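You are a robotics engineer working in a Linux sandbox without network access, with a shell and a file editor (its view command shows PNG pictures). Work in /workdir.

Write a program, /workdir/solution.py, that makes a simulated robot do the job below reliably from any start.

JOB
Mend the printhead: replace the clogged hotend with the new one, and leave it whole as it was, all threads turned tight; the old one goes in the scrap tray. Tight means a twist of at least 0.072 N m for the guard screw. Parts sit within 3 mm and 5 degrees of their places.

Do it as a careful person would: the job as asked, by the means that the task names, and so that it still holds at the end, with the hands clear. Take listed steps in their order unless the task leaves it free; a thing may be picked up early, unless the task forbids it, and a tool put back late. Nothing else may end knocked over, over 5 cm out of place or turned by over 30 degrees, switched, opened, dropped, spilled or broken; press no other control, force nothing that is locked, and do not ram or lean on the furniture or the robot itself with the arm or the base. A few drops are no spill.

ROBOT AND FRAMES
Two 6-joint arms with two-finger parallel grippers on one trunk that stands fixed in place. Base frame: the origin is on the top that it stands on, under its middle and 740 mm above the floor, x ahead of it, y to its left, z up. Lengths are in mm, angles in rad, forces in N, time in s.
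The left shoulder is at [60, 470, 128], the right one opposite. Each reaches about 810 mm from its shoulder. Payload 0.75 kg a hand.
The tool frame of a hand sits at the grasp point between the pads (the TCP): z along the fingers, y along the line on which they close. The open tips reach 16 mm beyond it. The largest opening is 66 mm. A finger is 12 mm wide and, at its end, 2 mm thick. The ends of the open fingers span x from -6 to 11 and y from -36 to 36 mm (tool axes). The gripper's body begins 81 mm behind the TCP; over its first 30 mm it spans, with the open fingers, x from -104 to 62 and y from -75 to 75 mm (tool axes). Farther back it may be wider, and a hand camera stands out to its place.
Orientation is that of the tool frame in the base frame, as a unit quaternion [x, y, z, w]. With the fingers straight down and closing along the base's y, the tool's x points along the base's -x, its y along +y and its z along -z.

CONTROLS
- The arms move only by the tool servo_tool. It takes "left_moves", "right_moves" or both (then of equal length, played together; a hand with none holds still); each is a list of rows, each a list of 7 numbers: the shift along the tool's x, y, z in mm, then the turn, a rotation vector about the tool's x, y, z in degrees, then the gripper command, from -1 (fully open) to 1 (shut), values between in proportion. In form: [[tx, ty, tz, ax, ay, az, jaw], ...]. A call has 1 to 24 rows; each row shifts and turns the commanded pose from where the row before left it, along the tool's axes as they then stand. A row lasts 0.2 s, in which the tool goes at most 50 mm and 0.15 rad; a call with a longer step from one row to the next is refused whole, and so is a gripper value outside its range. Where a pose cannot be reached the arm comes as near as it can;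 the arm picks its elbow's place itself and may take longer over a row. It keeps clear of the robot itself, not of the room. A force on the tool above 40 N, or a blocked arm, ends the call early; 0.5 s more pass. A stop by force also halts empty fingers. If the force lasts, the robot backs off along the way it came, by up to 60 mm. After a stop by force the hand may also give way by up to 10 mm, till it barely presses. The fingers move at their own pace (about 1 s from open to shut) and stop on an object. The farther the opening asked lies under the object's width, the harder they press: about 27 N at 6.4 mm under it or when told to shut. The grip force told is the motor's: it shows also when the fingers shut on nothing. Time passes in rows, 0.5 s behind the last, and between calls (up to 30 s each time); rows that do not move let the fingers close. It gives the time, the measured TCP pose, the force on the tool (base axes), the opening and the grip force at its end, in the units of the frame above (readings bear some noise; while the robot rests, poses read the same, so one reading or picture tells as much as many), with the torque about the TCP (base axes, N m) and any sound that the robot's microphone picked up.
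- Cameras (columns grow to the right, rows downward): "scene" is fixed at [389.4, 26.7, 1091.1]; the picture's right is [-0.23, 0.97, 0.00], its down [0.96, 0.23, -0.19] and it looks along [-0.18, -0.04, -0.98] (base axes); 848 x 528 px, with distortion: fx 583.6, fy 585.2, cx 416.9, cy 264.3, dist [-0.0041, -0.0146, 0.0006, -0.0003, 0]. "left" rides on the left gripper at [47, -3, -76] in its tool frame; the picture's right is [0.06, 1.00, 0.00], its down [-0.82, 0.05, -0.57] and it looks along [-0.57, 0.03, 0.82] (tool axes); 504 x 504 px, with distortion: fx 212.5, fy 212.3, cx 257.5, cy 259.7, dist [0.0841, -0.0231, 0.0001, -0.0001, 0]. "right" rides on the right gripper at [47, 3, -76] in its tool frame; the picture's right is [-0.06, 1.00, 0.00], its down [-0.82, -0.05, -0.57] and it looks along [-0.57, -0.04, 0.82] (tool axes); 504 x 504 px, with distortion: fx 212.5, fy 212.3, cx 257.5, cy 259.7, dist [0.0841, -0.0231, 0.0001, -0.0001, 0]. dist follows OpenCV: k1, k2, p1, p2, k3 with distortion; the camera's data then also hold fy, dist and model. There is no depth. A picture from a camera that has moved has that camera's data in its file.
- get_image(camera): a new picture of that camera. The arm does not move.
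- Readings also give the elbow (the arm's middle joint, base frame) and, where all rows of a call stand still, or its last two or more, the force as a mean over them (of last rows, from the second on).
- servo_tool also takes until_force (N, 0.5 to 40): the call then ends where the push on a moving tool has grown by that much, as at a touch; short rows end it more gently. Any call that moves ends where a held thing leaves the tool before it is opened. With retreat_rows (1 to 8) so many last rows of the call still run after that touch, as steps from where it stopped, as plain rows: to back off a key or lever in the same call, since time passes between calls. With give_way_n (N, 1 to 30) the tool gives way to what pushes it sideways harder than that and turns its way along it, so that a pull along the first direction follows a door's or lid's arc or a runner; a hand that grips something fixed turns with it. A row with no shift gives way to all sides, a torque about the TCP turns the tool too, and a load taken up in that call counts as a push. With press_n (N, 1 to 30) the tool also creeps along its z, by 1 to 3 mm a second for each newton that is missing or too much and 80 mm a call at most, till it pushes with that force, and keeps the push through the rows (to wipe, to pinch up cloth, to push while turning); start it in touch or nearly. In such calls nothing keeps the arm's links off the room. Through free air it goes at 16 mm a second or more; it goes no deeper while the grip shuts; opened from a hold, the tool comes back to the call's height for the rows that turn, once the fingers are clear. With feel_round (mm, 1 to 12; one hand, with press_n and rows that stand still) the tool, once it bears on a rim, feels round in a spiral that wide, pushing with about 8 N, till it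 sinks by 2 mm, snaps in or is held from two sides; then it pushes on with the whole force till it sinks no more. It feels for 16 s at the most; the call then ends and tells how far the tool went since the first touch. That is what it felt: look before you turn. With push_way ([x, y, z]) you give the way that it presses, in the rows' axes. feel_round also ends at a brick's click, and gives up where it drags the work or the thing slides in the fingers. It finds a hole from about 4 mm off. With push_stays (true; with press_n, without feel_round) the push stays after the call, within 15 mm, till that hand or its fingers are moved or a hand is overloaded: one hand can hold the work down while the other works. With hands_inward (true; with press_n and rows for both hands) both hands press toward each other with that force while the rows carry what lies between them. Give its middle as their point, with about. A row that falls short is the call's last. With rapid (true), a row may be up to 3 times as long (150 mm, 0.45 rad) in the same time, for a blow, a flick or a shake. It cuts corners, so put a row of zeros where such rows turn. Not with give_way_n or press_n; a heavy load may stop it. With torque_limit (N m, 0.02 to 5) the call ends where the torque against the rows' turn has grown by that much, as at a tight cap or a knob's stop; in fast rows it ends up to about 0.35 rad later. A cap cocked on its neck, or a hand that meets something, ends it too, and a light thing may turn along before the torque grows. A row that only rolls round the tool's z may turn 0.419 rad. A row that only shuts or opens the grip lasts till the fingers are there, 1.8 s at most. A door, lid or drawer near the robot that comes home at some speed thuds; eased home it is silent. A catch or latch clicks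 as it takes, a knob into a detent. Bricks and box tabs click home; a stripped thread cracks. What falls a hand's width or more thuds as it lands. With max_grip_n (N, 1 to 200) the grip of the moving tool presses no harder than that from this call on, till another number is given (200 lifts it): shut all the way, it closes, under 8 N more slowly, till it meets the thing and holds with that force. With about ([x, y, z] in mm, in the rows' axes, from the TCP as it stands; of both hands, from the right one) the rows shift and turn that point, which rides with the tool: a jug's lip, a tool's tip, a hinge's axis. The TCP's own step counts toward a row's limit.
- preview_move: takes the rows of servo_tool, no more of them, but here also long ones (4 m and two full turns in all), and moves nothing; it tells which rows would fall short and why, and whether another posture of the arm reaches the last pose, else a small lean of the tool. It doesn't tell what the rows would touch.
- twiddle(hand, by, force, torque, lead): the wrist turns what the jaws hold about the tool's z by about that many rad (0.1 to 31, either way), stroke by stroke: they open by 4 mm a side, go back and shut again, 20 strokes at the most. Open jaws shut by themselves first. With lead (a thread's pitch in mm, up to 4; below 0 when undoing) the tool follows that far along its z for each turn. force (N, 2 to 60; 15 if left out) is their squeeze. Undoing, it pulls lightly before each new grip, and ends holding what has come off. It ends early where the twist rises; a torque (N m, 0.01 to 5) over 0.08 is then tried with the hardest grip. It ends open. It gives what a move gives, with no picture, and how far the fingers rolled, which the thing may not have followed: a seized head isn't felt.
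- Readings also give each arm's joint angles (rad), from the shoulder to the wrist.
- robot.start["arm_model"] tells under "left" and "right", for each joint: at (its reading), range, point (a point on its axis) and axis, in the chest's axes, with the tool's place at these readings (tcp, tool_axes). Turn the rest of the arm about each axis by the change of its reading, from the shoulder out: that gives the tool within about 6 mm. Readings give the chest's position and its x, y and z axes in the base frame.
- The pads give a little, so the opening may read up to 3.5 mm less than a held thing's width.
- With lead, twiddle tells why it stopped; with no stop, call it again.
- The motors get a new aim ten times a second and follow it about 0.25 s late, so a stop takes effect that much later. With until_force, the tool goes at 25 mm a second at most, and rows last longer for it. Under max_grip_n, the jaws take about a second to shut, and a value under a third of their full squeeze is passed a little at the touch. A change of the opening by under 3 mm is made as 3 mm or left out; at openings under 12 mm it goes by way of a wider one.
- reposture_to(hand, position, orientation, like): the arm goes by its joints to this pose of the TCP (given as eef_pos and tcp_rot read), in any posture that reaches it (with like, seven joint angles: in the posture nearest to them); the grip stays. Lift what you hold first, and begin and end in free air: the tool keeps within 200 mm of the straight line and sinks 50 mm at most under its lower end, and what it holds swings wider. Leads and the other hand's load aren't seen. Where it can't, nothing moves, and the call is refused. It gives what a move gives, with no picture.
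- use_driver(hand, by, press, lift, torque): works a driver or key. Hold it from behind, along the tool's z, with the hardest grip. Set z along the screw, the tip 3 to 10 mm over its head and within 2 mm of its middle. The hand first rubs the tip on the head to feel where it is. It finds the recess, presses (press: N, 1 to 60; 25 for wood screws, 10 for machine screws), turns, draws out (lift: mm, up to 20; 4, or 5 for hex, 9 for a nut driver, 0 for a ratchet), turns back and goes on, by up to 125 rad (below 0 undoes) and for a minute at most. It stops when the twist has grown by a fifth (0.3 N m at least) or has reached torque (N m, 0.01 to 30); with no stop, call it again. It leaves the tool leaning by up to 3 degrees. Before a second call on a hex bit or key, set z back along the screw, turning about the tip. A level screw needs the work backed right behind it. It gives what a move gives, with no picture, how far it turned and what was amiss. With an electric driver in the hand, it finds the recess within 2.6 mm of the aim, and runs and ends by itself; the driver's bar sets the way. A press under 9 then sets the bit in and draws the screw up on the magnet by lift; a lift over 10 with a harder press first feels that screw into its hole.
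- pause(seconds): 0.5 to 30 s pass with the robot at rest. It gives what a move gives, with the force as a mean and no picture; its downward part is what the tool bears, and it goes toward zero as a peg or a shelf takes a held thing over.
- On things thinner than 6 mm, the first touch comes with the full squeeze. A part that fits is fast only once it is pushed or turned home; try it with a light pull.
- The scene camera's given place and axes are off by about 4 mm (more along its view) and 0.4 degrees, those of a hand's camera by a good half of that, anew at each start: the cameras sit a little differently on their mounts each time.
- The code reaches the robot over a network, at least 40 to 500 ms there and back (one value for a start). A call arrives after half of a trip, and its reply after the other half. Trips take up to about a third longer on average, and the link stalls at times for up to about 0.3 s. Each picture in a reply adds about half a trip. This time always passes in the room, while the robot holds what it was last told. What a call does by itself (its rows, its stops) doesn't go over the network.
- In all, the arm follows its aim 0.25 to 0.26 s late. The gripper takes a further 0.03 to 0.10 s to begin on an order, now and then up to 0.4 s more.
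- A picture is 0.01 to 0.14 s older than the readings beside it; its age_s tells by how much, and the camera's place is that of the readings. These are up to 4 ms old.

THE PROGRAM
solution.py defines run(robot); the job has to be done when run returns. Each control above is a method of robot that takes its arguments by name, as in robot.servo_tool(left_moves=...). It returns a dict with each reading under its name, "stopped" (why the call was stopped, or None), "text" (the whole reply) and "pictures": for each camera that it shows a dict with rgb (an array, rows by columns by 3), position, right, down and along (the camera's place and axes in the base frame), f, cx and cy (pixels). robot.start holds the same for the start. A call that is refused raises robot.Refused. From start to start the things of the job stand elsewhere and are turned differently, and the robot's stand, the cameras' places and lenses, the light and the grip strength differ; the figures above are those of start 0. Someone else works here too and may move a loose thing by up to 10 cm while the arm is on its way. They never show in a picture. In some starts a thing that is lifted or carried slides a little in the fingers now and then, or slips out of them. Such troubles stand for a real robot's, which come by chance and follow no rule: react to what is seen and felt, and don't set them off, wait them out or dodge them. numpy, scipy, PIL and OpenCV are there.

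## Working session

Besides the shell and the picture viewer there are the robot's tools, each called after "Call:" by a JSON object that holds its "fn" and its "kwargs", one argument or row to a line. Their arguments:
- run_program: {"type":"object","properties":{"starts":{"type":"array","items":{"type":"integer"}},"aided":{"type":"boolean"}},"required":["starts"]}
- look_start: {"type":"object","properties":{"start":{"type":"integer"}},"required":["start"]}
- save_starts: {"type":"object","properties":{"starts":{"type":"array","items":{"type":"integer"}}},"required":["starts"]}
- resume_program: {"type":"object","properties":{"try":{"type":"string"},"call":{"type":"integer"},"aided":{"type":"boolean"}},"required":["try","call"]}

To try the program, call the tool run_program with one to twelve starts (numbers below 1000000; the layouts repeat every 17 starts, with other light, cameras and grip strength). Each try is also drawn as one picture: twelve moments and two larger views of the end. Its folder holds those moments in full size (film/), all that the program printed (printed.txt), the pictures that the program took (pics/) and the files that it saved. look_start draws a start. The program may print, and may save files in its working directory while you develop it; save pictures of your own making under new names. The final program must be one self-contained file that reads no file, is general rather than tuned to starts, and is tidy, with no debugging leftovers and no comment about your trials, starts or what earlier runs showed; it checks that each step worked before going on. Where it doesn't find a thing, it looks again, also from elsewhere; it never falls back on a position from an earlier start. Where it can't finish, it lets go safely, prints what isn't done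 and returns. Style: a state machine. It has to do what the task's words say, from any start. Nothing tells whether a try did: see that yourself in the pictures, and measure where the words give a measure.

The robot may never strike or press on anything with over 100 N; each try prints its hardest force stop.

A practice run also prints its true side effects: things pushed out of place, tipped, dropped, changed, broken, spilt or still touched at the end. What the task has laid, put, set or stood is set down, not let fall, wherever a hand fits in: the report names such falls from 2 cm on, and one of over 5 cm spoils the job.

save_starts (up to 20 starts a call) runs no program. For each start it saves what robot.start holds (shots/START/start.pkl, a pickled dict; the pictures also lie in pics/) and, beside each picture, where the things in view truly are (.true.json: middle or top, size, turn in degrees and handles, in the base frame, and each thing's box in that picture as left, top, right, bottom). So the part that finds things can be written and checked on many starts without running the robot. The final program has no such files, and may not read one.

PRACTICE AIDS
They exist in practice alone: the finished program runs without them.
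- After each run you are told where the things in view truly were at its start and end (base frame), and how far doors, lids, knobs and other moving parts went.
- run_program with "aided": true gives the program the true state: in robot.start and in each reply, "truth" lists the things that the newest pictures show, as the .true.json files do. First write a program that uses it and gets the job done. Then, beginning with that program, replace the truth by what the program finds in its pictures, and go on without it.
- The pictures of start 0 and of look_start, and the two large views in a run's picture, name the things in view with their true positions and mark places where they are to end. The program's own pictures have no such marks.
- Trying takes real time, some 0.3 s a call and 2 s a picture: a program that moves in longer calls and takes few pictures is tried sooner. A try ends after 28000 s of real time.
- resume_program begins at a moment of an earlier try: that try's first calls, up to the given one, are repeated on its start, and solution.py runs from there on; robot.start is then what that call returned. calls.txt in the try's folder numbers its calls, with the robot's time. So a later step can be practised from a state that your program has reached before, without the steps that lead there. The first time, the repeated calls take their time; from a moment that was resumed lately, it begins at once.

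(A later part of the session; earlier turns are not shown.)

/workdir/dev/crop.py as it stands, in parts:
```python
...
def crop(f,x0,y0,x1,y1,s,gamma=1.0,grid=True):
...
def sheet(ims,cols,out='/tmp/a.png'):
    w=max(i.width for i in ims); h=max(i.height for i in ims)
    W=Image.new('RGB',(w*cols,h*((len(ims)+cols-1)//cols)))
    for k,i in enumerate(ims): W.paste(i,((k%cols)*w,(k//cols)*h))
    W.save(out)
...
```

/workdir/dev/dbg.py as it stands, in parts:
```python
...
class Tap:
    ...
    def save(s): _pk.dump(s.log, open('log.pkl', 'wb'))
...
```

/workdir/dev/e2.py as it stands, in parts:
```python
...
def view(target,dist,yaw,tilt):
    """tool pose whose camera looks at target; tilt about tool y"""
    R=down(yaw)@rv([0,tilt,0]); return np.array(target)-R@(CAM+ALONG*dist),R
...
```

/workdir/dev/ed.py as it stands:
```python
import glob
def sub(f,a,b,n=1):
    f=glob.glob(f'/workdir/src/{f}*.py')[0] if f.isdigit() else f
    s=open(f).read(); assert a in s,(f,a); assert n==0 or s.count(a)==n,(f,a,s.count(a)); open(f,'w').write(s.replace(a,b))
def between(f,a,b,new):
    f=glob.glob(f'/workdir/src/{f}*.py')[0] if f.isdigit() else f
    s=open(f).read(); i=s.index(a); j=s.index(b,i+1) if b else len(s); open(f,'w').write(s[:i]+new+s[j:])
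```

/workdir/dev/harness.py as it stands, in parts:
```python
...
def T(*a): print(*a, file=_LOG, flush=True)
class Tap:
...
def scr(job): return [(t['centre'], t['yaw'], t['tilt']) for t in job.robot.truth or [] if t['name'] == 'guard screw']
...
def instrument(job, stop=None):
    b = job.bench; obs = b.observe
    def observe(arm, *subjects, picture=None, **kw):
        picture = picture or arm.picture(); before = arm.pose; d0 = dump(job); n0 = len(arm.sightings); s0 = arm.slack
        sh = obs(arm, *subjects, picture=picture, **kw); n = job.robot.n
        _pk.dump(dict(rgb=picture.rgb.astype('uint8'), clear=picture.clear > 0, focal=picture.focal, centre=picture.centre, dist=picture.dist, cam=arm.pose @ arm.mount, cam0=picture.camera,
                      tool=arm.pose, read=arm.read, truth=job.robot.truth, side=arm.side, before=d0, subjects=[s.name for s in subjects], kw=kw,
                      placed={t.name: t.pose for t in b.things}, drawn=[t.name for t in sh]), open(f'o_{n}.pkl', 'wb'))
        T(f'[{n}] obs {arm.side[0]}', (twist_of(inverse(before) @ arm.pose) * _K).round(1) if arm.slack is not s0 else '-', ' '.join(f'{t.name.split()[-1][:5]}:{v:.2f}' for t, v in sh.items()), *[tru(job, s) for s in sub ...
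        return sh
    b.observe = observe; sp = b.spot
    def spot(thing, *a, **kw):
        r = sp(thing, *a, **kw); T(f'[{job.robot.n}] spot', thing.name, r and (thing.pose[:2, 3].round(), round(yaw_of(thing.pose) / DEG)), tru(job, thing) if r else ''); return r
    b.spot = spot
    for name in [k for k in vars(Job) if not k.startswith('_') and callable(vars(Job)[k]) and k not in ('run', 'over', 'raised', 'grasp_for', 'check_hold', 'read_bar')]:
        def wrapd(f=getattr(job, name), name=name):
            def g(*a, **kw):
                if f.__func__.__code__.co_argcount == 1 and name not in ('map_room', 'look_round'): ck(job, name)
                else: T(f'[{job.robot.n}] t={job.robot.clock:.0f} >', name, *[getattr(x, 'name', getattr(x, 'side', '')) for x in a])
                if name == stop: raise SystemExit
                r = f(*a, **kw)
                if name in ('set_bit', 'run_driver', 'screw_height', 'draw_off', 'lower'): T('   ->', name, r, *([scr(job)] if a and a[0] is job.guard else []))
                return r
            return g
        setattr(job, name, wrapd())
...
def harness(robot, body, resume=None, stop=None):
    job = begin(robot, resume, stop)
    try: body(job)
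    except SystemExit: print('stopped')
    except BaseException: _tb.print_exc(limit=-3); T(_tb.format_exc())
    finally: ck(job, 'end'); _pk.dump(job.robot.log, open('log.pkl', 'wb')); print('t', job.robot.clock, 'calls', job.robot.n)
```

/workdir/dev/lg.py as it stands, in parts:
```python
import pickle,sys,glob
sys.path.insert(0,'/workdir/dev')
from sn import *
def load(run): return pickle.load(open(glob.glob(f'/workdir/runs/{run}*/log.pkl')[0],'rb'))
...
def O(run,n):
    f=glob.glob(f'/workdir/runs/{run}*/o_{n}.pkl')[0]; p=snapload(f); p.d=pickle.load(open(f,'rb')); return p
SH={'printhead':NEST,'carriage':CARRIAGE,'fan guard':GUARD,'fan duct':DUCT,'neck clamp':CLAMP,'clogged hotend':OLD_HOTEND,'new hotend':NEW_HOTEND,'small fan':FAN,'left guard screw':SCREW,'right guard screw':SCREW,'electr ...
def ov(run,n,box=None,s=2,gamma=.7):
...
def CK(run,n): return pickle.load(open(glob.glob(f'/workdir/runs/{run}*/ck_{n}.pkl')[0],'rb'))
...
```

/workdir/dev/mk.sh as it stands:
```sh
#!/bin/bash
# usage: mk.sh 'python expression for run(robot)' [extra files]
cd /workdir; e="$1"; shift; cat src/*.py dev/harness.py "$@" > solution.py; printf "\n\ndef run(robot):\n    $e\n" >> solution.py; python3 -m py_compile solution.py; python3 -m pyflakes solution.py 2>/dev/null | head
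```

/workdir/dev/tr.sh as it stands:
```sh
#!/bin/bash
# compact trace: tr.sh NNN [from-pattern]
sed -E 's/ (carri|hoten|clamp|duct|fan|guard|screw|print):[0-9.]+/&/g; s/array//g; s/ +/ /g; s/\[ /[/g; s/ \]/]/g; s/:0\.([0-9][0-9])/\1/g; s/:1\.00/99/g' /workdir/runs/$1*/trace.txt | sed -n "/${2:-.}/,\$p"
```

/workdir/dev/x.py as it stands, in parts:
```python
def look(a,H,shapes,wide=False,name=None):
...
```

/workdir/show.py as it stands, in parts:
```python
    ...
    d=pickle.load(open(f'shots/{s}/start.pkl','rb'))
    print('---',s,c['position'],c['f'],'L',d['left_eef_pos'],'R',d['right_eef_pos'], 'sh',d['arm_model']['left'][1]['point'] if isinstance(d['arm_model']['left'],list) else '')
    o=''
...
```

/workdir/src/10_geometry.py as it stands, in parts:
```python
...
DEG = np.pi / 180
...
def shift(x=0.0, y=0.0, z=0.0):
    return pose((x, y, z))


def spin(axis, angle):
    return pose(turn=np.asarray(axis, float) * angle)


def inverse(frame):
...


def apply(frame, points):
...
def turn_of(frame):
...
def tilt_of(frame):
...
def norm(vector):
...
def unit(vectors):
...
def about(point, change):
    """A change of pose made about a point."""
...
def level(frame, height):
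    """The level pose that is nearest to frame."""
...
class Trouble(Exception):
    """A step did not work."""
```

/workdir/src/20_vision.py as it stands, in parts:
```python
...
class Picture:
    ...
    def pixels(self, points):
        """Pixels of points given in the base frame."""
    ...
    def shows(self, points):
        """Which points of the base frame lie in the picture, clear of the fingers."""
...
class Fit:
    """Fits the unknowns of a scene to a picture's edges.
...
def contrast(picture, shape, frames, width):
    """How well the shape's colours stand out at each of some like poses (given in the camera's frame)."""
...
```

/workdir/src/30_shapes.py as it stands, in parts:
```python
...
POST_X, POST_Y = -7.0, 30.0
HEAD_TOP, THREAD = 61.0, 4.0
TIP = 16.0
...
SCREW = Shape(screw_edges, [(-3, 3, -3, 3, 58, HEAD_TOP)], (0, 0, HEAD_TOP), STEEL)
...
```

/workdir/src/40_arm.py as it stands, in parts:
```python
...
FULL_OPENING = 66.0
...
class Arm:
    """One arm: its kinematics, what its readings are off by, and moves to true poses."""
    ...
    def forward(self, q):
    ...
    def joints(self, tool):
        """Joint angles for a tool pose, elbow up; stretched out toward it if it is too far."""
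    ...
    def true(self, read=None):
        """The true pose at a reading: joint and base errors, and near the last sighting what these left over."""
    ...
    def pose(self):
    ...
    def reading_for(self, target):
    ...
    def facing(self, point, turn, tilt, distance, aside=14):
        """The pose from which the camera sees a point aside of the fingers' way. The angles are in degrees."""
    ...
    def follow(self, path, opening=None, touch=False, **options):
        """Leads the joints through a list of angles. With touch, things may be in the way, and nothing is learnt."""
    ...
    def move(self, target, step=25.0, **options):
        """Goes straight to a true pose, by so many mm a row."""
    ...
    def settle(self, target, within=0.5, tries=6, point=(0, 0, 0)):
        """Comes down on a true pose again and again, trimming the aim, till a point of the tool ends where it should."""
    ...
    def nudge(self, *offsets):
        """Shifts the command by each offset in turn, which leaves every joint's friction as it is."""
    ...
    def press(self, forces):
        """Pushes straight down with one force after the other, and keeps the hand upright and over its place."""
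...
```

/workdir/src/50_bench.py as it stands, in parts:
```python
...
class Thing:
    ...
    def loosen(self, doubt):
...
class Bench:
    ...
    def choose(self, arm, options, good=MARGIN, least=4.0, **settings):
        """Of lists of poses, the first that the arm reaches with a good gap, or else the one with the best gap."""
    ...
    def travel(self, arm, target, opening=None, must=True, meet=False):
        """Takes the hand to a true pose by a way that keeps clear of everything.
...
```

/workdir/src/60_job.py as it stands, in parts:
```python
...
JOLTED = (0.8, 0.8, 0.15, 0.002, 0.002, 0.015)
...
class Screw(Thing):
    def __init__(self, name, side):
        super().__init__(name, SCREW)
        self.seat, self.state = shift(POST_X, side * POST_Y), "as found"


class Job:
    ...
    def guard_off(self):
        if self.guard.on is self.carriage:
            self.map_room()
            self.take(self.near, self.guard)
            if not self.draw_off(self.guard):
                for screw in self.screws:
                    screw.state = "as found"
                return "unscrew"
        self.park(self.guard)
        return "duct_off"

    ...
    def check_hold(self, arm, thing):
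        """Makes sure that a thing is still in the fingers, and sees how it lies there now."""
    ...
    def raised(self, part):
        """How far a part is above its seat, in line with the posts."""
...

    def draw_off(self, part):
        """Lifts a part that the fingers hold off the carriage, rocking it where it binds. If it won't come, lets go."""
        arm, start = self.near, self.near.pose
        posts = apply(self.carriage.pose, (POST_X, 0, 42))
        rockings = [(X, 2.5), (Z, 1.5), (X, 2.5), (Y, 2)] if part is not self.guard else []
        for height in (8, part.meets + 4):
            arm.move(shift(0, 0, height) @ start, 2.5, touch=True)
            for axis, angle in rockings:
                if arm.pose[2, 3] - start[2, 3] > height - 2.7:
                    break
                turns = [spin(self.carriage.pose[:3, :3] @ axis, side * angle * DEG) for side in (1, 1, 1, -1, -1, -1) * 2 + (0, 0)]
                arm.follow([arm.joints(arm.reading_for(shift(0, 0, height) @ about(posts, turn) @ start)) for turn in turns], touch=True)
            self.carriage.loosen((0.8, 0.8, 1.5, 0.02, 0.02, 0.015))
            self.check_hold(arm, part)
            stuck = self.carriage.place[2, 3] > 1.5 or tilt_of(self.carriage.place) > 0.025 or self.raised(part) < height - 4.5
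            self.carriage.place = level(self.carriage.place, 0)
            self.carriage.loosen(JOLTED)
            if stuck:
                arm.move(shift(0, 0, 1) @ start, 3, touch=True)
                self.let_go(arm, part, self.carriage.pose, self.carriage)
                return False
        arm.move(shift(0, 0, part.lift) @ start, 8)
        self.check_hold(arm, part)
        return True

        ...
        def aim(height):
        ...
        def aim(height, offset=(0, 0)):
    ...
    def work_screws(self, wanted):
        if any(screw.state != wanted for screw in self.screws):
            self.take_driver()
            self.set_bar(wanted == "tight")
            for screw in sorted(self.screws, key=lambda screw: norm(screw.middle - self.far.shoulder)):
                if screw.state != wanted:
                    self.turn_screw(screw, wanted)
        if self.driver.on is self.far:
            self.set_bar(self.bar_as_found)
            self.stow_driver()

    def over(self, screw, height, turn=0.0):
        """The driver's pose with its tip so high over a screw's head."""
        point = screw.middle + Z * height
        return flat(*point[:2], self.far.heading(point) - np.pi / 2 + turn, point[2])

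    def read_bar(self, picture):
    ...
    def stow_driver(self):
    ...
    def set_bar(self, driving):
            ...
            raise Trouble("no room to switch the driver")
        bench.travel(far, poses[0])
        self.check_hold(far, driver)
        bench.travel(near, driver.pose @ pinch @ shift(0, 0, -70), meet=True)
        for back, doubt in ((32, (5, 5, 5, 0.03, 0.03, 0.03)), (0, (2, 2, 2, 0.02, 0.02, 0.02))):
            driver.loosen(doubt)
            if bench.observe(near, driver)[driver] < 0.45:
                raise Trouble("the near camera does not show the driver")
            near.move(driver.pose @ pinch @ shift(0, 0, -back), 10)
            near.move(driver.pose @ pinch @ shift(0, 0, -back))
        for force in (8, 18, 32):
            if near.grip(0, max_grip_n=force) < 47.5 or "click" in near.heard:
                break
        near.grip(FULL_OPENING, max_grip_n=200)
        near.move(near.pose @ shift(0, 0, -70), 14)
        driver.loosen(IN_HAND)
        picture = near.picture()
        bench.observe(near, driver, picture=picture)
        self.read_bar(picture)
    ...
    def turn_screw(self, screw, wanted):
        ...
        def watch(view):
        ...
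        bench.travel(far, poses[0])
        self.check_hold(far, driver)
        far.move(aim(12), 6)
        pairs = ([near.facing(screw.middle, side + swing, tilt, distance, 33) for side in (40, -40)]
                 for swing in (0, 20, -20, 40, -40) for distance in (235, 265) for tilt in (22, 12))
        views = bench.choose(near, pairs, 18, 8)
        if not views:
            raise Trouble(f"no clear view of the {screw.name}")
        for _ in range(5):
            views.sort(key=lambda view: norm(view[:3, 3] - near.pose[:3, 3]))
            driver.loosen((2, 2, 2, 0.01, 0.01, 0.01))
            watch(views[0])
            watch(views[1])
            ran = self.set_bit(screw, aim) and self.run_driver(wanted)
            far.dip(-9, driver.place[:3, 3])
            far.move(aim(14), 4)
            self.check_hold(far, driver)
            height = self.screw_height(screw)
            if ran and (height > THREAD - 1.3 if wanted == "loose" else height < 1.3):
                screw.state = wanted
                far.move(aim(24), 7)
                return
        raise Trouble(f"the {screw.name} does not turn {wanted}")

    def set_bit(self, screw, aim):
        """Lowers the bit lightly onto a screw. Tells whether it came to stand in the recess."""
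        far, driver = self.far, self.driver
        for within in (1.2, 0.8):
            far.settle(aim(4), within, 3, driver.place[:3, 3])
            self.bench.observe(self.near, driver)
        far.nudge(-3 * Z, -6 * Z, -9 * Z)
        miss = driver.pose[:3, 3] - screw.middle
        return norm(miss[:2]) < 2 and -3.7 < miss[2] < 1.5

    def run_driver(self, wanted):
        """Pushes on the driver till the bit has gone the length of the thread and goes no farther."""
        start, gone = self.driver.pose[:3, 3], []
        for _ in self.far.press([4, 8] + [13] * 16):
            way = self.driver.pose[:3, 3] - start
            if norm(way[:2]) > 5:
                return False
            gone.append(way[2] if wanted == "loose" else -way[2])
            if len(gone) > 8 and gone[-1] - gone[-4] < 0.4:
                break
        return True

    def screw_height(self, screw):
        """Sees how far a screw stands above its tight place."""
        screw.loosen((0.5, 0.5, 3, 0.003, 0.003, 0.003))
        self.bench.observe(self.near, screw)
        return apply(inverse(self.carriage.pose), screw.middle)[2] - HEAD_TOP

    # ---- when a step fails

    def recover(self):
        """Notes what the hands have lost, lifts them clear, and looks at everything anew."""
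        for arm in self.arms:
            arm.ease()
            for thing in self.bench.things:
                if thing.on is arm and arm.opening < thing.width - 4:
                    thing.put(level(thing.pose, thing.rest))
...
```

```bash
cd /workdir; cat > /tmp/a.py <<'E'
import sys; sys.path.insert(0,'/workdir/dev')
from lg import *
d=CK('057',434); arm=Arm(_R,'right') if '_R' in globals() else None
import lg
arm=Arm(lg._R,'right'); arm.__dict__.update(d['arms'][1]); c=arm.command
L=load('057'); ref=None
for n,k,kw,r in L:
    if n<=434: continue
    mv=kw.get('right_moves')
    if mv:
        for m in mv: c=c@pose(m[:3],np.array(m[3:6])*DEG)
        q=np.delete(r['right_joint angles'],2); R=pose(r['right_eef_pos'],arm.forward(q)[:3,:3])
        if n in(479,504): ref=R
        if 479<=n<=492 or 504<=n<=517:
            f=lambda T:(np.r_[T[:3,3]-ref[:3,3],turn_of(T@inverse(ref))/DEG]).round(1)
            print(n,len(mv),f(R),'cmd',f(c),'c-q',((arm.joints(c)-q)*1000).round().astype(int),np.round(r['right_contact_force']),np.round(r['right_ft_torque'],2),r.get('heard') or '')
print([t for t in L[[x[0] for x in L].index(493)][3]['truth'] if 'electric' in t['name']])
E
python3 /tmp/a.py | cut -c1-900; cat runs/057_start2/printed.txt | tail -20; ls runs/057_start2 | grep -v '^o_\|^ck_'
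```

```text
479 4 [0. 0. 0. 0. 0. 0.] cmd [ 3.5  0.7  1.6  0.6  0.4 -0.2] c-q [-10  -1  -2  16  -6 -11] [-0.  2.  1.] [-0.18  0.02 -0.08] 
481 3 [ 0.   0.9 -5.   0.5 -0.1  0.1] cmd [ 3.5  0.7 -7.4  0.6  0.4 -0.2] c-q [-10   1   6  14  -9  -9] [-1.  2.  7.] [-0.65  0.21 -0.06] 
482 1 [ 0.   1.  -5.2  0.5 -0.1  0.1] cmd [  3.   -1.1 -15.7  -0.6   0.7  -0.2] c-q [-10  10  12  14   0  -9] [ 0.  6. 11.] [-0.52  0.06 -0.11] 
483 1 [-0.1  1.1 -5.8  0.4  0.   0.2] cmd [  2.6  -3.1 -24.1  -1.9   1.   -0.2] c-q [-10  17  18  12   9  -7] [-0.  3.  9.] [ 0.25  0.11 -0.07] 
484 1 [-0.3  0.9 -6.9  0.6 -0.1  0.2] cmd [  2.   -5.9 -34.9  -3.4   1.3  -0.3] c-q [-10  30  24  11  21  -4] [-1.  4. 14.] [ 0.55 -0.1  -0.06] 
485 1 [-0.3  1.  -8.5  0.3 -0.   0.4] cmd [  2.2  -5.9 -36.   -3.5   1.3  -0.4] c-q [-10  28  25   7  19   2] [-2. -3. 12.] [ 0.44 -0.07 -0.07] 
486 1 [-0.2  1.  -9.8  0.3  0.1  0.2] cmd [  2.4  -6.1 -37.6  -3.5   1.3  -0.6] c-q [-9 28 27  4 14  4] [ 2.  7. 19.] [-0.19  0.17  0.08] 
487 1 [ -0.9   1.2 -11.    0.3  -0.3   0.4] cmd [  2.6  -6.2 -38.9  -3.4   1.2  -0.7] c-q [-12  28  29   7  11   7] [ 2.  8. 18.] [-0.2   0.45  0.69] 
488 1 [ -0.7   1.2 -11.    0.4  -0.2   0.2] cmd [  3.2  -6.5 -40.1  -3.3   1.4  -0.9] c-q [-13  28  34  10   7   3] [-0.  2. 17.] [-0.19  0.16  0.34] click
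489 1 [ -0.6   1.2 -11.    0.4  -0.2   0.2] cmd [  3.6  -6.7 -40.1  -3.2   1.5  -0.9] c-q [-15  28  34  13   7   2] [-1.  6. 18.] [-0.17  0.1   0.29] 
490 1 [ -0.6   1.2 -11.    0.4  -0.2   0.2] cmd [  4.   -6.9 -40.   -3.2   1.6  -1. ] c-q [-17  27  33  16   8   0] [ 0.  4. 17.] [-0.22  0.08  0.23] 
491 5 [ -0.5   1.1 -10.8   0.3  -0.3   0.2] cmd [ 2.8  1.5 11.   3.3 -0.3 -0.4] c-q [-10 -30 -13  13  -8  -1] [  2.   5. -10.] [ 0.5  -0.12  0.25] 
492 6 [ 1.9  0.9  7.2 -0.3  0.1  0.3] cmd [ 7.   2.3 28.2  2.3 -0.  -0.2] c-q [-12 -22 -24  13   1  -7] [ -2.  -2. -10.] [ 0.18 -0.04 -0.1 ] 
504 4 [0. 0. 0. 0. 0. 0.] cmd [ 4.4  0.8  0.8  0.6  0.5 -0.3] c-q [-13  -1  -1  18  -7 -13] [-0.  1.  0.] [-0.18  0.1  -0.11] 
506 3 [ 0.   1.1 -5.6  0.4  0.   0. ] cmd [ 4.4  0.8 -8.2  0.6  0.5 -0.3] c-q [-13   2   6  16  -9 -12] [-0.  3.  6.] [-0.6  0.1 -0.1] 
507 1 [-0.1  0.9 -6.6  0.3  0.1  0.2] cmd [  4.   -1.  -16.5  -0.6   0.8  -0.3] c-q [-11  10  11  11  -3  -5] [-0.  4. 10.] [-0.62  0.17  0.07] 
508 1 [-0.4  1.2 -6.7  0.3  0.   0.3] cmd [  3.6  -2.9 -25.7  -1.8   1.   -0.5] c-q [-11  19  22   8  -1   1] [-0.  1. 13.] [-0.51  0.24  0.11] click
509 1 [-0.5  1.3 -6.8  0.7 -0.1  0.4] cmd [  3.2  -5.6 -35.9  -3.3   1.4  -0.7] c-q [-13  30  28   6  15   6] [ 1.  5. 20.] [-0.48  0.37  0.26] 
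510 1 [-0.6  1.4 -6.9  0.6 -0.   0.2] cmd [  3.6  -5.8 -36.   -3.4   1.4  -0.9] c-q [-12  32  24   5  20   7] [-1. -3. 13.] [0.45 0.12 0.44] 
511 1 [-0.6  1.4 -7.   0.6 -0.1  0.1] cmd [  4.   -6.  -36.1  -3.6   1.5  -1.1] c-q [-13  33  22   6  24   8] [-2. -0. 14.] [0.38 0.1  0.31] 
512 1 [-0.6  1.4 -7.1  0.6 -0.1  0.1] cmd [  4.4  -6.2 -36.2  -3.7   1.6  -1.1] c-q [-14  34  19   7  28   8] [-0. -1. 14.] [ 0.39 -0.01  0.29] 
513 1 [-0.6  1.4 -7.3  0.6 -0.1  0.1] cmd [  4.8  -6.5 -36.2  -3.9   1.6  -1.2] c-q [-15  35  17   8  32   8] [-1. -1. 14.] [0.31 0.24 0.59] 
514 1 [-0.7  1.3 -7.3  0.2  0.   0.2] cmd [  5.2  -6.7 -36.4  -4.    1.7  -1.3] c-q [-16  33  23   6  23  10] [-2. -4. 11.] [ 0.69 -0.14  0.27] click
515 1 [-0.6  1.3 -7.3  0.1  0.1  0.2] cmd [  5.7  -6.8 -36.4  -3.9   1.7  -1.4] c-q [-17  32  26   6  18  12] [-1. -4. 12.] [ 0.69 -0.15  0.24] 
516 5 [-0.6  1.2 -7.1  0.1 -0.   0.3] cmd [ 2.1  1.4 16.2  3.2 -0.1 -0.3] c-q [ -8 -34 -12  10  -7   2] [  1.   6. -11.] [ 0.49 -0.2   0.05] 
517 5 [ 0.8  1.1  6.4 -0.6 -0.1  0. ] cmd [ 3.5  3.  28.3  2.3  0.  -0.7] c-q [ -8 -23 -23  11  -1   4] [ 0. -2. -9.] [ 0.16 -0.06  0.13] 
[{'name': 'electric cross screwdriver', 'centre': [182.0, 39.0, 229.0], 'size': [42.0, 42.0, 134.0], 'yaw': -103.0, 'tilt': 1, 'foot_top_z': [161.0, 296.0]}, {'name': 'electric cross screwdriver shaft', 'centre': [182.0, 40.0, 125.0], 'moves': 'turns', 'axis': [0.0, -0.01, 1.0], 'pivot': [183.0, 41.0, 76.0], 'now': 8060.7, 'shut_open': [0.0, 360.0]}]
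tighten: the right guard screw does not turn tight
stopped
t 747.6 calls 594
calls.txt
film
film.png
log.pkl
pics
printed.txt
solution.py
trace.txt
```

```bash
cd /workdir; cat > /tmp/a.py <<'E'
import sys; sys.path.insert(0,'/workdir/dev')
from lg import *
ims=[]
for n in (469,494,496,499,519):
    p=O('057',n); c=p.pixels(p.d['placed']['right guard screw'][:3,3][None]+[0,0,62])[0].astype(int)
    box=(c[0]-40,c[1]-45,c[0]+40,c[1]+35)
    ims+= [crop(p.rgb.astype('uint8'),*box,5,.7,False), ov('057',n,box,5)]
sheet(ims[0::2]+ims[1::2],5).save('/tmp/a.png') if hasattr(sheet(ims,5),'save') else None
E
python3 /tmp/a.py; sed -n 1,30p dev/crop.py; python3 -c "
import json,glob
for f in glob.glob('/workdir/shots/2/**/*scene*.true.json',recursive=True):
    for t in json.load(open(f)) if isinstance(json.load(open(f)),list) else json.load(open(f))['things']:
        if 'screw' in t['name']: print(t)"
```

```text
import sys
from PIL import Image, ImageDraw
import numpy as np
def crop(f,x0,y0,x1,y1,s,gamma=1.0,grid=True):
    im=Image.open(f).convert('RGB') if isinstance(f,str) else Image.fromarray(f)
    im=im.crop((x0,y0,x1,y1)).resize((int((x1-x0)*s),int((y1-y0)*s)),Image.BICUBIC)
    im=Image.fromarray((255*(np.array(im)/255.)**gamma).astype('uint8'))
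    if grid:
        d=ImageDraw.Draw(im); st=20 if x1-x0<300 else 50
        for x in range((x0//st+1)*st,x1,st): d.line([((x-x0+.5)*s,0),((x-x0+.5)*s,6)],fill='cyan'); d.text(((x-x0)*s-6,7),str(x),fill='cyan')
        for y in range((y0//st+1)*st,y1,st): d.line([(0,(y-y0+.5)*s),(6,(y-y0+.5)*s)],fill='cyan'); d.text((8,(y-y0)*s-4),str(y),fill='cyan')
    return im
def sheet(ims,cols,out='/tmp/a.png'):
    w=max(i.width for i in ims); h=max(i.height for i in ims)
    W=Image.new('RGB',(w*cols,h*((len(ims)+cols-1)//cols)))
    for k,i in enumerate(ims): W.paste(i,((k%cols)*w,(k//cols)*h))
    W.save(out)
if __name__=='__main__':
    a=sys.argv; crop(a[1],*map(int,a[2:6]),float(a[6]),float(a[7]) if len(a)>7 else 1).save('/tmp/a.png')
{'name': 'guard screw', 'centre': [181.0, 40.0, 54.0], 'size': [9.0, 9.0, 14.0], 'yaw': -90.0, 'tilt': 0, 'foot_top_z': [47.0, 61.0], 'box': [351, 214, 356, 219]}
{'name': 'electric cross screwdriver', 'centre': [247.0, -191.0, 159.0], 'size': [42.0, 42.0, 134.0], 'yaw': -111.0, 'tilt': 0, 'foot_top_z': [92.0, 226.0], 'box': [473, 153, 512, 211]}
{'name': 'cross screwdriver', 'centre': [276.0, -113.0, 101.0], 'size': [32.0, 28.0, 190.0], 'yaw': -111.0, 'tilt': 1, 'foot_top_z': [6.0, 196.0], 'box': [440, 145, 460, 189]}
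```

View /tmp/a.png

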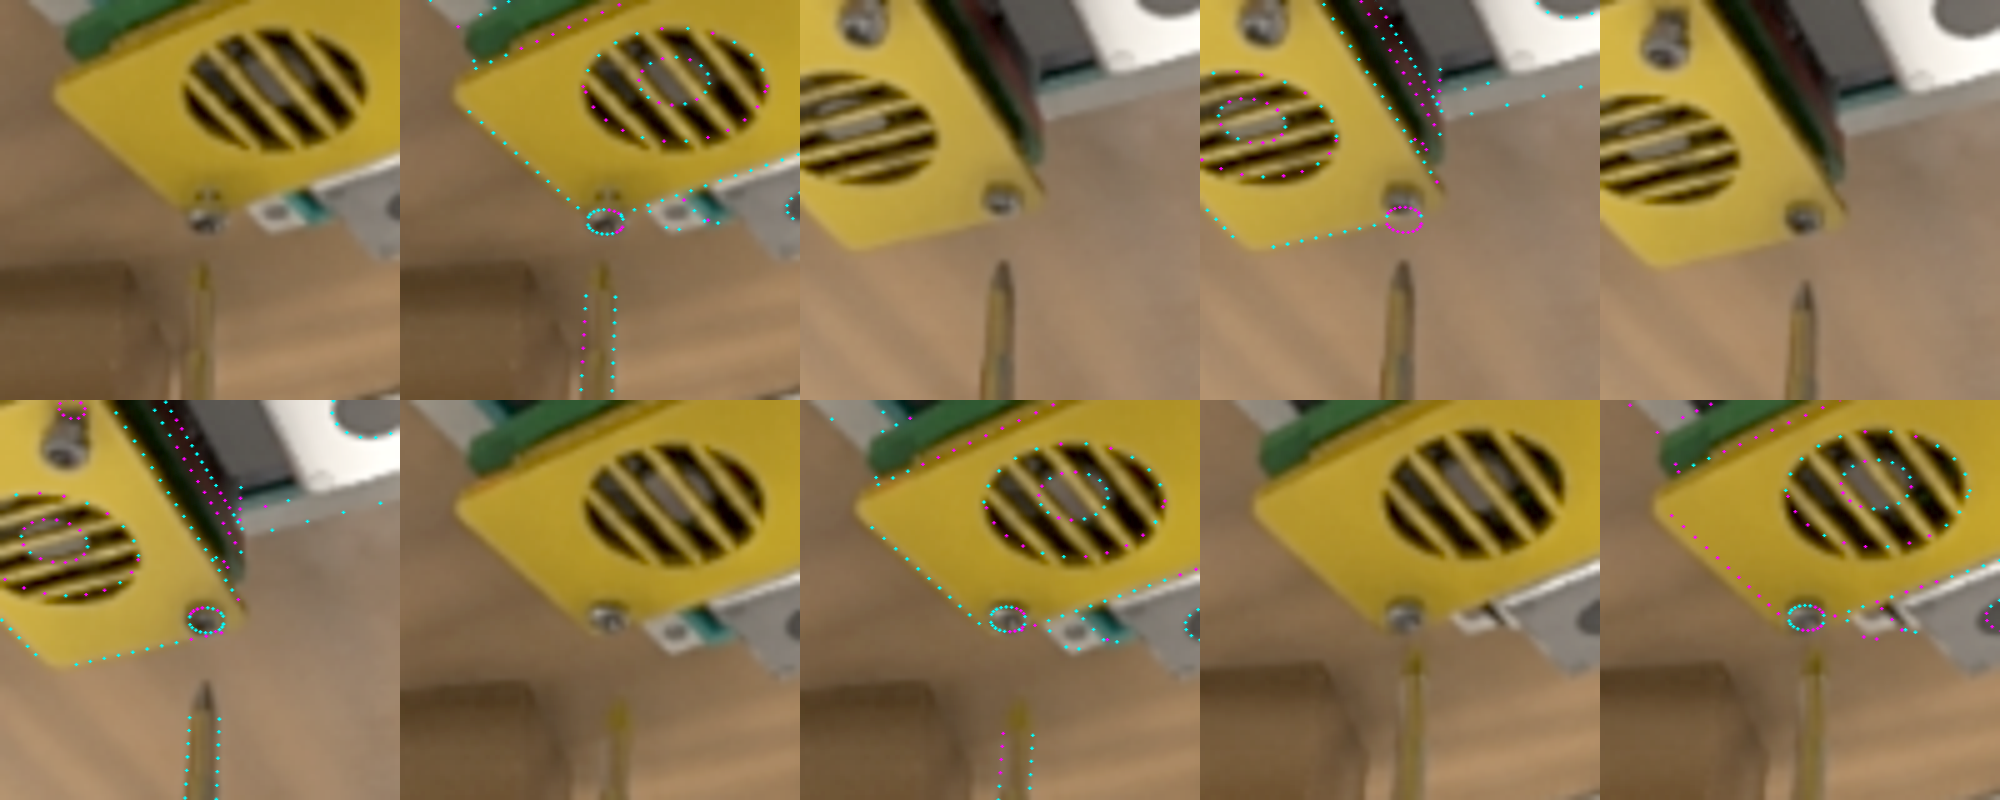

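```bash
cd /workdir; cat > /tmp/a.py <<'E'
import sys; sys.path.insert(0,'/workdir/dev')
from lg import *
import os
H=np.arange(-1.5,8.6,.5)
for run in ('043','044','045','057'):
  for f in sorted(glob.glob(f'/workdir/runs/{run}*/o_*.pkl'),key=lambda f:int(f.split('_')[-1][:-4])):
    n=int(f.split('_')[-1][:-4]); p=O(run,n); d=p.d
    if run=='057' and n>517: continue
    tr=[t for t in d['truth'] or [] if t['name']=='guard screw']
    if not tr or 'fan guard' not in d['placed'] or 'printhead' not in d['drawn'] or np.linalg.norm(d['placed']['fan guard'][:3,3]-d['placed']['printhead'][:3,3])>3: continue
    out=[]
    for side in (1,-1):
        F=d['placed']['fan guard']@shift(POST_X,side*POST_Y)
        t=min(tr,key=lambda t:norm(np.array(t['centre'][:2])-F[:2,3]))
        if norm(np.array(t['centre'][:2])-F[:2,3])>6 or not p.shows(apply(F,[[0,0,58],[0,0,67]])).all(): out.append('-'); continue
        V=inverse(p.camera)@F
        sc=[contrast(p,SCREW,[V@shift(x,y,h) for x in (0,-.6,.6) for y in (0,-.6,.6)],1.3).max() for h in H]
        ray=unit(apply(F,[0,0,61])-p.camera[:3,3]); 
        h=H[np.argmax(sc)]; e=h-(t['centre'][2]-54)
        out.append(f"h={h:.1f} true={t['centre'][2]-54:.0f} sc={max(sc):.2f} s0={sc[3]:.2f} s4={sc[11]:.2f} ang={np.degrees(np.arccos(-ray[2])):.0f} d={norm(V[:3,3]):.0f}"+(' <<<<' if abs(e)>1.5 else ''))
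    print(run,n,d['side'][0],' | '.join(out))
E
python3 /tmp/a.py | cut -c1-200
```

```text
043 12 l - | -
043 14 l - | -
043 17 l - | -
043 19 l - | -
043 24 r h=-1.0 true=0 sc=0.37 s0=0.37 s4=0.24 ang=38 d=278 | h=-1.5 true=0 sc=0.40 s0=0.40 s4=0.40 ang=25 d=254
043 26 r h=-1.0 true=0 sc=0.30 s0=0.30 s4=0.12 ang=58 d=278 | h=-0.5 true=0 sc=0.40 s0=0.40 s4=0.31 ang=49 d=239
043 28 r h=-1.0 true=0 sc=0.36 s0=0.36 s4=0.23 ang=46 d=268 | h=-1.5 true=0 sc=0.40 s0=0.40 s4=0.39 ang=33 d=238
044 49 r h=0.5 true=0 sc=0.40 s0=0.40 s4=0.26 ang=37 d=293 | h=-0.5 true=0 sc=0.40 s0=0.40 s4=0.40 ang=24 d=269
044 52 l h=-1.5 true=0 sc=0.32 s0=0.31 s4=0.18 ang=52 d=251 | h=-1.5 true=0 sc=0.31 s0=0.29 s4=0.08 ang=56 d=271
044 55 l h=-1.5 true=0 sc=0.40 s0=0.40 s4=0.33 ang=46 d=241 | h=1.0 true=0 sc=0.27 s0=0.27 s4=0.13 ang=55 d=275
044 62 l h=-0.5 true=0 sc=0.40 s0=0.40 s4=0.31 ang=45 d=240 | h=-0.5 true=0 sc=0.27 s0=0.27 s4=-0.05 ang=54 d=274
044 69 l h=-0.5 true=0 sc=0.40 s0=0.39 s4=0.32 ang=45 d=240 | h=0.0 true=0 sc=0.29 s0=0.29 s4=0.08 ang=54 d=274
045 50 r h=0.0 true=0 sc=0.40 s0=0.40 s4=0.26 ang=36 d=297 | h=2.5 true=0 sc=0.34 s0=0.31 s4=0.34 ang=23 d=274 <<<<
045 53 l h=-1.5 true=0 sc=0.31 s0=0.30 s4=0.18 ang=52 d=253 | h=-1.5 true=0 sc=0.30 s0=0.29 s4=0.07 ang=56 d=272
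045 56 l h=-1.5 true=0 sc=0.40 s0=0.40 s4=0.34 ang=46 d=244 | h=1.0 true=0 sc=0.29 s0=0.29 s4=0.18 ang=55 d=277
045 60 r h=0.0 true=0 sc=0.40 s0=0.40 s4=0.19 ang=39 d=286 | h=-1.5 true=0 sc=0.40 s0=0.40 s4=0.39 ang=26 d=260
045 61 l h=-1.5 true=0 sc=0.38 s0=0.37 s4=0.33 ang=46 d=243 | h=-0.5 true=0 sc=0.30 s0=0.30 s4=0.17 ang=55 d=276
045 69 r h=-0.5 true=0 sc=0.40 s0=0.40 s4=0.18 ang=39 d=286 | h=-1.5 true=0 sc=0.40 s0=0.40 s4=0.38 ang=26 d=261
045 70 l h=0.0 true=0 sc=0.39 s0=0.39 s4=0.37 ang=46 d=242 | h=0.0 true=0 sc=0.29 s0=0.29 s4=0.15 ang=55 d=276
045 83 r h=0.5 true=0 sc=0.40 s0=0.40 s4=0.24 ang=37 d=296 | h=2.0 true=4 sc=0.40 s0=0.40 s4=0.40 ang=25 d=271 <<<<
045 84 l h=-1.0 true=0 sc=0.40 s0=0.40 s4=0.36 ang=46 d=242 | h=5.5 true=4 sc=0.20 s0=0.05 s4=0.19 ang=55 d=275
045 91 l h=-1.0 true=0 sc=0.27 s0=0.27 s4=0.13 ang=56 d=272 | h=-1.5 true=4 sc=0.24 s0=0.16 s4=0.14 ang=60 d=300 <<<<
045 94 l h=0.0 true=0 sc=0.34 s0=0.34 s4=0.17 ang=55 d=277 | h=6.0 true=4 sc=0.11 s0=0.05 s4=0.09 ang=61 d=319 <<<<
045 103 l h=1.0 true=0 sc=0.35 s0=0.35 s4=0.16 ang=55 d=275 | h=4.0 true=4 sc=0.11 s0=0.05 s4=0.11 ang=61 d=317
045 112 l h=0.5 true=0 sc=0.30 s0=0.30 s4=0.13 ang=55 d=274 | h=5.0 true=4 sc=0.12 s0=0.02 s4=0.11 ang=61 d=316
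045 131 l h=4.0 true=4 sc=0.27 s0=0.13 s4=0.27 ang=55 d=275 | h=5.5 true=4 sc=0.12 s0=0.03 s4=0.11 ang=61 d=317
057 434 l h=-1.5 true=4 sc=0.40 s0=0.40 s4=0.40 ang=12 d=195 <<<< | h=3.0 true=4 sc=0.37 s0=0.35 s4=0.37 ang=31 d=209
057 466 r h=5.5 true=4 sc=0.33 s0=0.31 s4=0.33 ang=36 d=302 | h=4.5 true=4 sc=0.40 s0=0.27 s4=0.40 ang=23 d=279
057 469 l h=0.0 true=4 sc=0.22 s0=0.22 s4=0.20 ang=51 d=255 <<<< | h=3.5 true=4 sc=0.23 s0=0.14 s4=0.23 ang=55 d=273
057 472 l h=3.0 true=4 sc=0.39 s0=0.36 s4=0.39 ang=45 d=243 | h=5.0 true=4 sc=0.22 s0=0.09 s4=0.22 ang=54 d=276
057 476 l h=1.5 true=4 sc=0.40 s0=0.38 s4=0.38 ang=45 d=243 <<<< | h=5.5 true=4 sc=0.21 s0=0.14 s4=0.21 ang=54 d=276
057 480 l h=2.0 true=4 sc=0.40 s0=0.38 s4=0.39 ang=45 d=243 <<<< | h=5.0 true=4 sc=0.20 s0=0.05 s4=0.20 ang=54 d=276
057 493 r h=7.0 true=4 sc=0.33 s0=0.31 s4=0.31 ang=37 d=292 <<<< | h=-1.5 true=0 sc=0.40 s0=0.40 s4=0.40 ang=25 d=267
057 494 l h=1.0 true=4 sc=0.40 s0=0.36 s4=0.38 ang=44 d=244 <<<< | h=-0.5 true=0 sc=0.29 s0=0.29 s4=0.12 ang=53 d=276
057 496 l h=3.0 true=4 sc=0.39 s0=0.34 s4=0.38 ang=45 d=245 | h=-0.5 true=0 sc=0.25 s0=0.25 s4=0.10 ang=54 d=277
057 499 l h=0.5 true=4 sc=0.25 s0=0.25 s4=0.21 ang=50 d=260 <<<< | h=-1.0 true=0 sc=0.33 s0=0.32 s4=0.07 ang=54 d=278
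057 501 l h=0.0 true=4 sc=0.26 s0=0.26 s4=0.20 ang=50 d=259 <<<< | h=-1.0 true=0 sc=0.33 s0=0.32 s4=0.06 ang=54 d=277
057 505 l h=2.0 true=4 sc=0.21 s0=0.21 s4=0.20 ang=50 d=260 <<<< | h=-1.5 true=0 sc=0.32 s0=0.30 s4=0.06 ang=54 d=277
```

```bash
cd /workdir; dev/tr.sh 045 | cut -c1-200 | grep -v '^ *$' | sed -n '/turn_screw/,/stow/p' | sed -E 's/ (carri|hoten|clamp|duct|fan|guard|print)[0-9]+//g' | head -40; cat > /tmp/a.py <<'E'
import sys; sys.path.insert(0,'/workdir/dev')
from lg import *
for a,b in ((68,83),(111,130)):
  print([ (n,round(r['right_eef_pos'][2],1),round(r['right_contact_force'][2]),r.get('heard') or '') for n,k,kw,r in load('045') if a<=n<=b and kw.get('right_moves')])
E
python3 /tmp/a.py
```

```text
[48] t=73 > turn_screw right guard screw 
[50] obs r [0.1 -0.1 -0.2 -0.3 -0.4 -0.1] screw90 screw64 drive89 est[179.4 43.4 81.2] true[180. 41. 80.] y-103.0/None t0.2/[-0.01, 0.0, 1.0] ('H',
[53] obs l [0.7 -0.3 0.5 -0. 0.1 0.] screw60 screw70 drive77 est[179.2 44.8 74.2] true[180. 43. 74.] y-103.1/None t0.6/[0.0, -0.01, 1.0] ('H', ([-7
[56] obs l [-0.1 0.1 -1.1 0.2 0.2 0.2] screw95 screw55 drive85 est[179.3 44.9 73.6] true[180. 42. 72.] y-103.1/None t0.6/[0.0, 0.0, 1.0] ('H', ([-7
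[56] t=90 > set_bit right guard screw 
[60] obs r [0.6 0.3 -0.1 -0. 0.1 0.1] screw75 screw69 drive62 est[179.4 42.6 65.4] true[181. 42. 67.] y-102.6/None t0.7/[-0.01, -0.02, 1.0] ('H', (
[61] obs l [-1. 0.3 0.8 -0.3 0. 0.] screw90 screw50 drive75 est[179.4 42.7 65.4] true[181. 42. 67.] y-102.6/None t0.7/[-0.01, -0.02, 1.0] ('H', ([-
[69] obs r [-0. -0.1 -0.3 0.1 -0.1 -0.] screw92 screw81 drive64 est[180.4 43. 66.3] true[182. 42. 68.] y-101.6/None t1.2/[-0.02, -0.02, 1.0] ('H', 
[70] obs l [-0.8 0.7 0.1 -0.1 -0.1 0.] screw85 screw50 drive74 est[180.4 43.1 66.3] true[182. 42. 68.] y-101.6/None t1.2/[-0.02, -0.02, 1.0] ('H', 
 -> set_bit True
[71] t=103 > run_driver 
 -> run_driver True
[83] obs r [-0. 0. -0.5 0.1 0. -0.1] screw90 screw20 drive79 est[176.7 41.3 79.] true[178. 40. 78.] y-102.6/None t0.2/[0.0, 0.0, 1.0] ('H', ([-10.3
[83] t=112 > screw_height right guard screw
[84] obs l [-0.6 0.4 0. -0.2 -0.1 0.1] screw90 screw55 ('H', ([-7.3, -30. , 64.8])) [([181.0, 100.0, 54.0], -90.0, 0), ([181.0, 40.0, 58.0], 3.0, 0
 -> screw_height 3.80324613792304
[85] t=114 > turn_screw left guard screw 
[88] obs r - drive84 est[175.1 102.4 84.4] true[177. 101. 83.] y-101.8/None t0.6/[0.01, 0.0, 1.0]
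[91] obs l [0.8 -0.2 -0.5 0.1 -0.1 0.1] screw65 screw30 drive82 est[182. 104.3 74.9] true[182. 103. 74.] y-100.9/None t0.7/[-0.01, 0.0, 1.0] ('H', 
[94] obs l [0.5 -0.9 -0.8 0.2 0.5 0.1] screw70 screw60 drive83 est[181. 104.9 73.9] true[182. 102. 72.] y-100.8/None t0.4/[-0.01, 0.0, 1.0] ('H', (
[94] t=132 > set_bit left guard screw 
[102] obs r - drive57 est[179.6 107.4 70.6] true[181. 106. 72.] y-102.0/None t1.5/[-0.01, -0.03, 1.0] ('H', ([-6.8, 34.9, 70.5]))
[103] obs l [-1.1 0.8 2.4 -0.4 -0.4 0.] screw60 screw75 drive73 est[179.5 107.6 70.8] true[181. 106. 72.] y-102.0/None t1.5/[-0.01, -0.03, 1.0] ('H
[111] obs r - drive64 est[179.1 101.5 66.2] true[181. 100. 67.] y-101.2/None t0.3/[-0.01, 0.0, 1.0] ('H', ([-7.5, 29.1, 66.2]))
[112] obs l [-0.5 0.4 0.6 -0.1 -0.2 0.] screw80 screw60 drive85 est[179.1 101.7 66.4] true[181. 100. 67.] y-101.2/None t0.3/[-0.01, 0.0, 1.0] ('H',
 -> set_bit True
[118] t=152 > run_driver 
 -> run_driver True
[130] obs r - drive82 est[178.5 99.1 73.8] true[180. 98. 72.] y-101.5/None t0.6/[0.0, 0.01, 1.0] ('H', ([-8.2, 26.6, 74.]))
[130] t=161 > screw_height left guard screw
[131] obs l [-0.1 0.5 -0.9 -0.1 -0.2 0.1] screw65 screw45 ('H', ([-6.9, 29.8, 65.5])) [([181.0, 99.0, 58.0], -16.0, 0), ([181.0, 40.0, 58.0], 3.0, 
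 -> screw_height 4.482379232327304
[132] t=163 > set_bar 
=== stow_driver call 132 t=163
[(68, 218.5, -5, ''), (71, 211.8, -2, ''), (72, 208.6, 0, ''), (73, 207.9, 12, ''), (74, 208.4, 14, ''), (75, 210.3, 18, ''), (76, 211.7, 12, ''), (77, 212.7, 8, ''), (78, 212.7, 8, ''), (79, 212.7, 10, ''), (80, 212.7, 9, ''), (81, 220.6, -5, ''), (82, 227.7, -8, '')]
[(113, 218.1, -3, ''), (114, 216.8, -4, ''), (115, 217.5, 0, ''), (116, 217.3, 0, ''), (117, 215.3, -3, ''), (118, 208.4, 0, ''), (119, 207.9, 4, ''), (120, 208.4, 7, ''), (121, 209.7, 14, ''), (122, 211.2, 14, ''), (123, 212.5, 11, ''), (124, 212.5, 13, ''), (125, 212.5, 12, ''), (126, 212.5, 15, ''), (127, 212.5, 11, ''), (128, 218.3, 0, ''), (129, 222.7, -8, '')]
```

```bash
cd /workdir; cat > /tmp/e.py <<'E'
import sys; sys.path.insert(0,'/workdir/dev')
from ed import *
sub('30',"HEAD_TOP, THREAD = 61.0, 4.0","HEAD_TOP, RECESS, THREAD = 61.0, 3.3, 4.0")
between('60','        for _ in range(5):\n            views.sort','    # ---- when a step fails','''        for _ in range(5):
            views.sort(key=lambda view: norm(view[:3, 3] - near.pose[:3, 3]))
            driver.loosen((2, 2, 2, 0.01, 0.01, 0.01))
            watch(views[0])
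            watch(views[1])
            done = self.set_bit(screw, aim) and self.run_driver(wanted)
            self.draw_bit()
            if done:
                screw.stands(0 if wanted == "tight" else THREAD, wanted)
            else:
                screw.loosen((0.5, 0.5, 2, 0.003, 0.003, 0.003))
            far.move(aim(24 if done else 14), 6)
            self.check_hold(far, driver)
            if done:
                return
        raise Trouble(f"the {screw.name} does not turn {wanted}")

    @property
    def bit_height(self):
        """How far the bit's tip is above where it stands in a tight screw."""
        return apply(inverse(self.carriage.pose), self.driver.pose[:3, 3])[2] - HEAD_TOP + RECESS

    def set_bit(self, screw, aim):
        """Lowers the bit lightly onto a screw. Tells whether it came to stand in the recess."""
        far, driver = self.far, self.driver
        for within in (1.2, 0.8):
            far.settle(aim(4), within, 3, driver.place[:3, 3])
            self.bench.observe(self.near, driver)
        far.nudge(-3 * Z, -6 * Z, -9 * Z)
        miss = driver.pose[:3, 3] - screw.middle
        return norm(miss[:2]) < 2 and miss[2] < 1.5

    def run_driver(self, wanted):
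        """Pushes on the driver, which makes it run, till its clutch clicks or the screw has risen out of its thread."""
        start, heights = self.driver.pose[:2, 3], []
        for _ in self.far.press([4, 8] + [13] * 16):
            heights.append(self.bit_height)
            if norm(self.driver.pose[:2, 3] - start) > 4:
                break
            if wanted == "tight" and "click" in self.far.heard:
                return heights[-1] < THREAD / 2
            if wanted == "loose" and len(heights) > 7 and heights[-1] - heights[-4] < 0.4:
                return heights[-1] > THREAD / 2 or heights[-1] - min(heights) > 0.8 * THREAD
        return False

    def draw_bit(self):
        """Lifts the bit out of the recess, turning it to and fro so that it does not take the carriage along."""
        far, start, tip = self.far, self.far.pose, self.driver.pose[:3, 3]
        for swing in (2.5, 4, 6):
            steps = [(0, swing), (0, swing), (1, 0.5), (2, swing), (3, 0.5), (4, swing), (4.5, swing / 2), (4.5, swing / 2)]
            far.follow([far.joints(far.reading_for(shift(0, 0, up) @ about(tip, spin(Z, turn * DEG)) @ start))
                        for up, turn in steps], touch=True)
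            if not self.carriage_lifted(lambda: self.bench.observe(self.near, self.driver)):
                return
        raise Trouble("the bit sticks in the screw")

    def inspect_screws(self):
        """Looks from close by how far each screw's head stands above its tight place."""
        bench, near = self.bench, self.near
        between = apply(self.guard.pose, (POST_X, 0, HEAD_TOP))
        views = bench.choose(near, ([near.facing(between, turn, tilt, distance)]
                                    for distance in (140, 165) for tilt in (32, 22) for turn in (0, 30, -30, 60, -60)))
        if not views:
            raise Trouble("no clear view of the screws")
        bench.travel(near, views[0], FULL_OPENING)
        picture = near.picture()
        bench.observe(near, picture=picture)
        for screw in self.screws:
            frame = inverse(near.pose @ near.mount) @ self.guard.pose @ screw.seat
            fits = [(height, Fit(picture, lambda x: [(SCREW, frame @ shift(x[0], x[1], x[2] + height))], (0.6, 0.6, 1.2), (2.5, 1.5)))
                    for height in (0, 2, THREAD, 7)]
            height, fit = max(fits, key=lambda pair: pair[1].firm[0])
            if fit.share[0] < 0.35:
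                raise Trouble(f"the {screw.name} is not to be seen")
            height += fit.x[2]
            contradicts = height > 1.8 if screw.state == "tight" else height < 2.2
            screw.stands(height, "unknown" if contradicts else screw.state)

''')
sub('60','''        self.seat, self.state = shift(POST_X, side * POST_Y), "as found"
''','''        self.seat, self.state, self.height = shift(POST_X, side * POST_Y), "unknown", 0.0

    def stands(self, height, state):
        """Notes how far the screw stands above its tight place in the guard."""
        self.place, self.height, self.state = self.seat @ shift(0, 0, height), height, state
        self.loosen((0.4, 0.4, 0.6, 0.005, 0.005, 0.008))
''')
sub('60','screw.state = "as found"','screw.state = "unknown"')
sub('60','''            self.carriage.loosen((0.8, 0.8, 1.5, 0.02, 0.02, 0.015))
            self.check_hold(arm, part)
            stuck = self.carriage.place[2, 3] > 1.5 or tilt_of(self.carriage.place) > 0.025 or self.raised(part) < height - 4.5
            self.carriage.place = level(self.carriage.place, 0)
            self.carriage.loosen(JOLTED)
            if stuck:
''','''            if self.carriage_lifted(lambda: self.check_hold(arm, part)) or self.raised(part) < height - 4.5:
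''')
sub('60','''    def draw_off(self, part):''','''    def carriage_lifted(self, look):
        """Tells, by a look, whether the carriage has come up out of its nest."""
        carriage = self.carriage
        carriage.loosen((0.8, 0.8, 1.5, 0.025, 0.025, 0.015))
        look()
        lifted = carriage.place[2, 3] > 1.5 or tilt_of(carriage.place) > 0.025
        carriage.place = level(carriage.place, 0)
        carriage.loosen(JOLTED)
        return lifted

    def draw_off(self, part):''')
sub('60','''            self.stow_driver()

''','''            self.stow_driver()
        self.inspect_screws()
        for screw in self.screws:
            if screw.state != wanted:
                raise Trouble(f"the {screw.name} is not {wanted} yet")

''')
sub('60','''            near.move(driver.pose @ pinch @ shift(0, 0, -back), 10)
            near.move(driver.pose @ pinch @ shift(0, 0, -back))
''','''            near.move(driver.pose @ pinch @ shift(0, 0, -back), 10)
        near.move(driver.pose @ pinch)
''')
sub('dev/harness.py',"'over', 'raised',","'over', 'raised', 'carriage_lifted',")
sub('dev/harness.py',"if name in ('set_bit', 'run_driver', 'screw_height', 'draw_off', 'lower'): T('   ->', name, r, *([scr(job)] if a and a[0] is job.guard else []))",
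 "if name in ('set_bit', 'run_driver', 'draw_bit', 'draw_off', 'lower'): T('   ->', name, r, *([scr(job)] if a and a[0] is job.guard or name == 'draw_bit' else []), *(['bit %.1f' % job.bit_height] if 'bit' in name or 'driver' in name else []))\n                if name == 'inspect_screws': T('   ->', [(round(s.height, 1), s.state) for s in job.screws], scr(job))")
sub('dev/harness.py',"name not in ('map_room', 'look_round')","name not in ('map_room', 'look_round', 'draw_bit', 'inspect_screws')")
E
python3 /tmp/e.py; cat > dev/e35.py <<'E'
def body(j):
    j.inspect_screws()
    j.run('tighten')
E
dev/mk.sh "harness(robot, body, resume=('057',434))" dev/e35.py; grep -n "^434\|^435" runs/057_start2/calls.txt | cut -c1-100
```

```text
434:434 551.1 s get_image
435:435 556.3 s servo_tool
```

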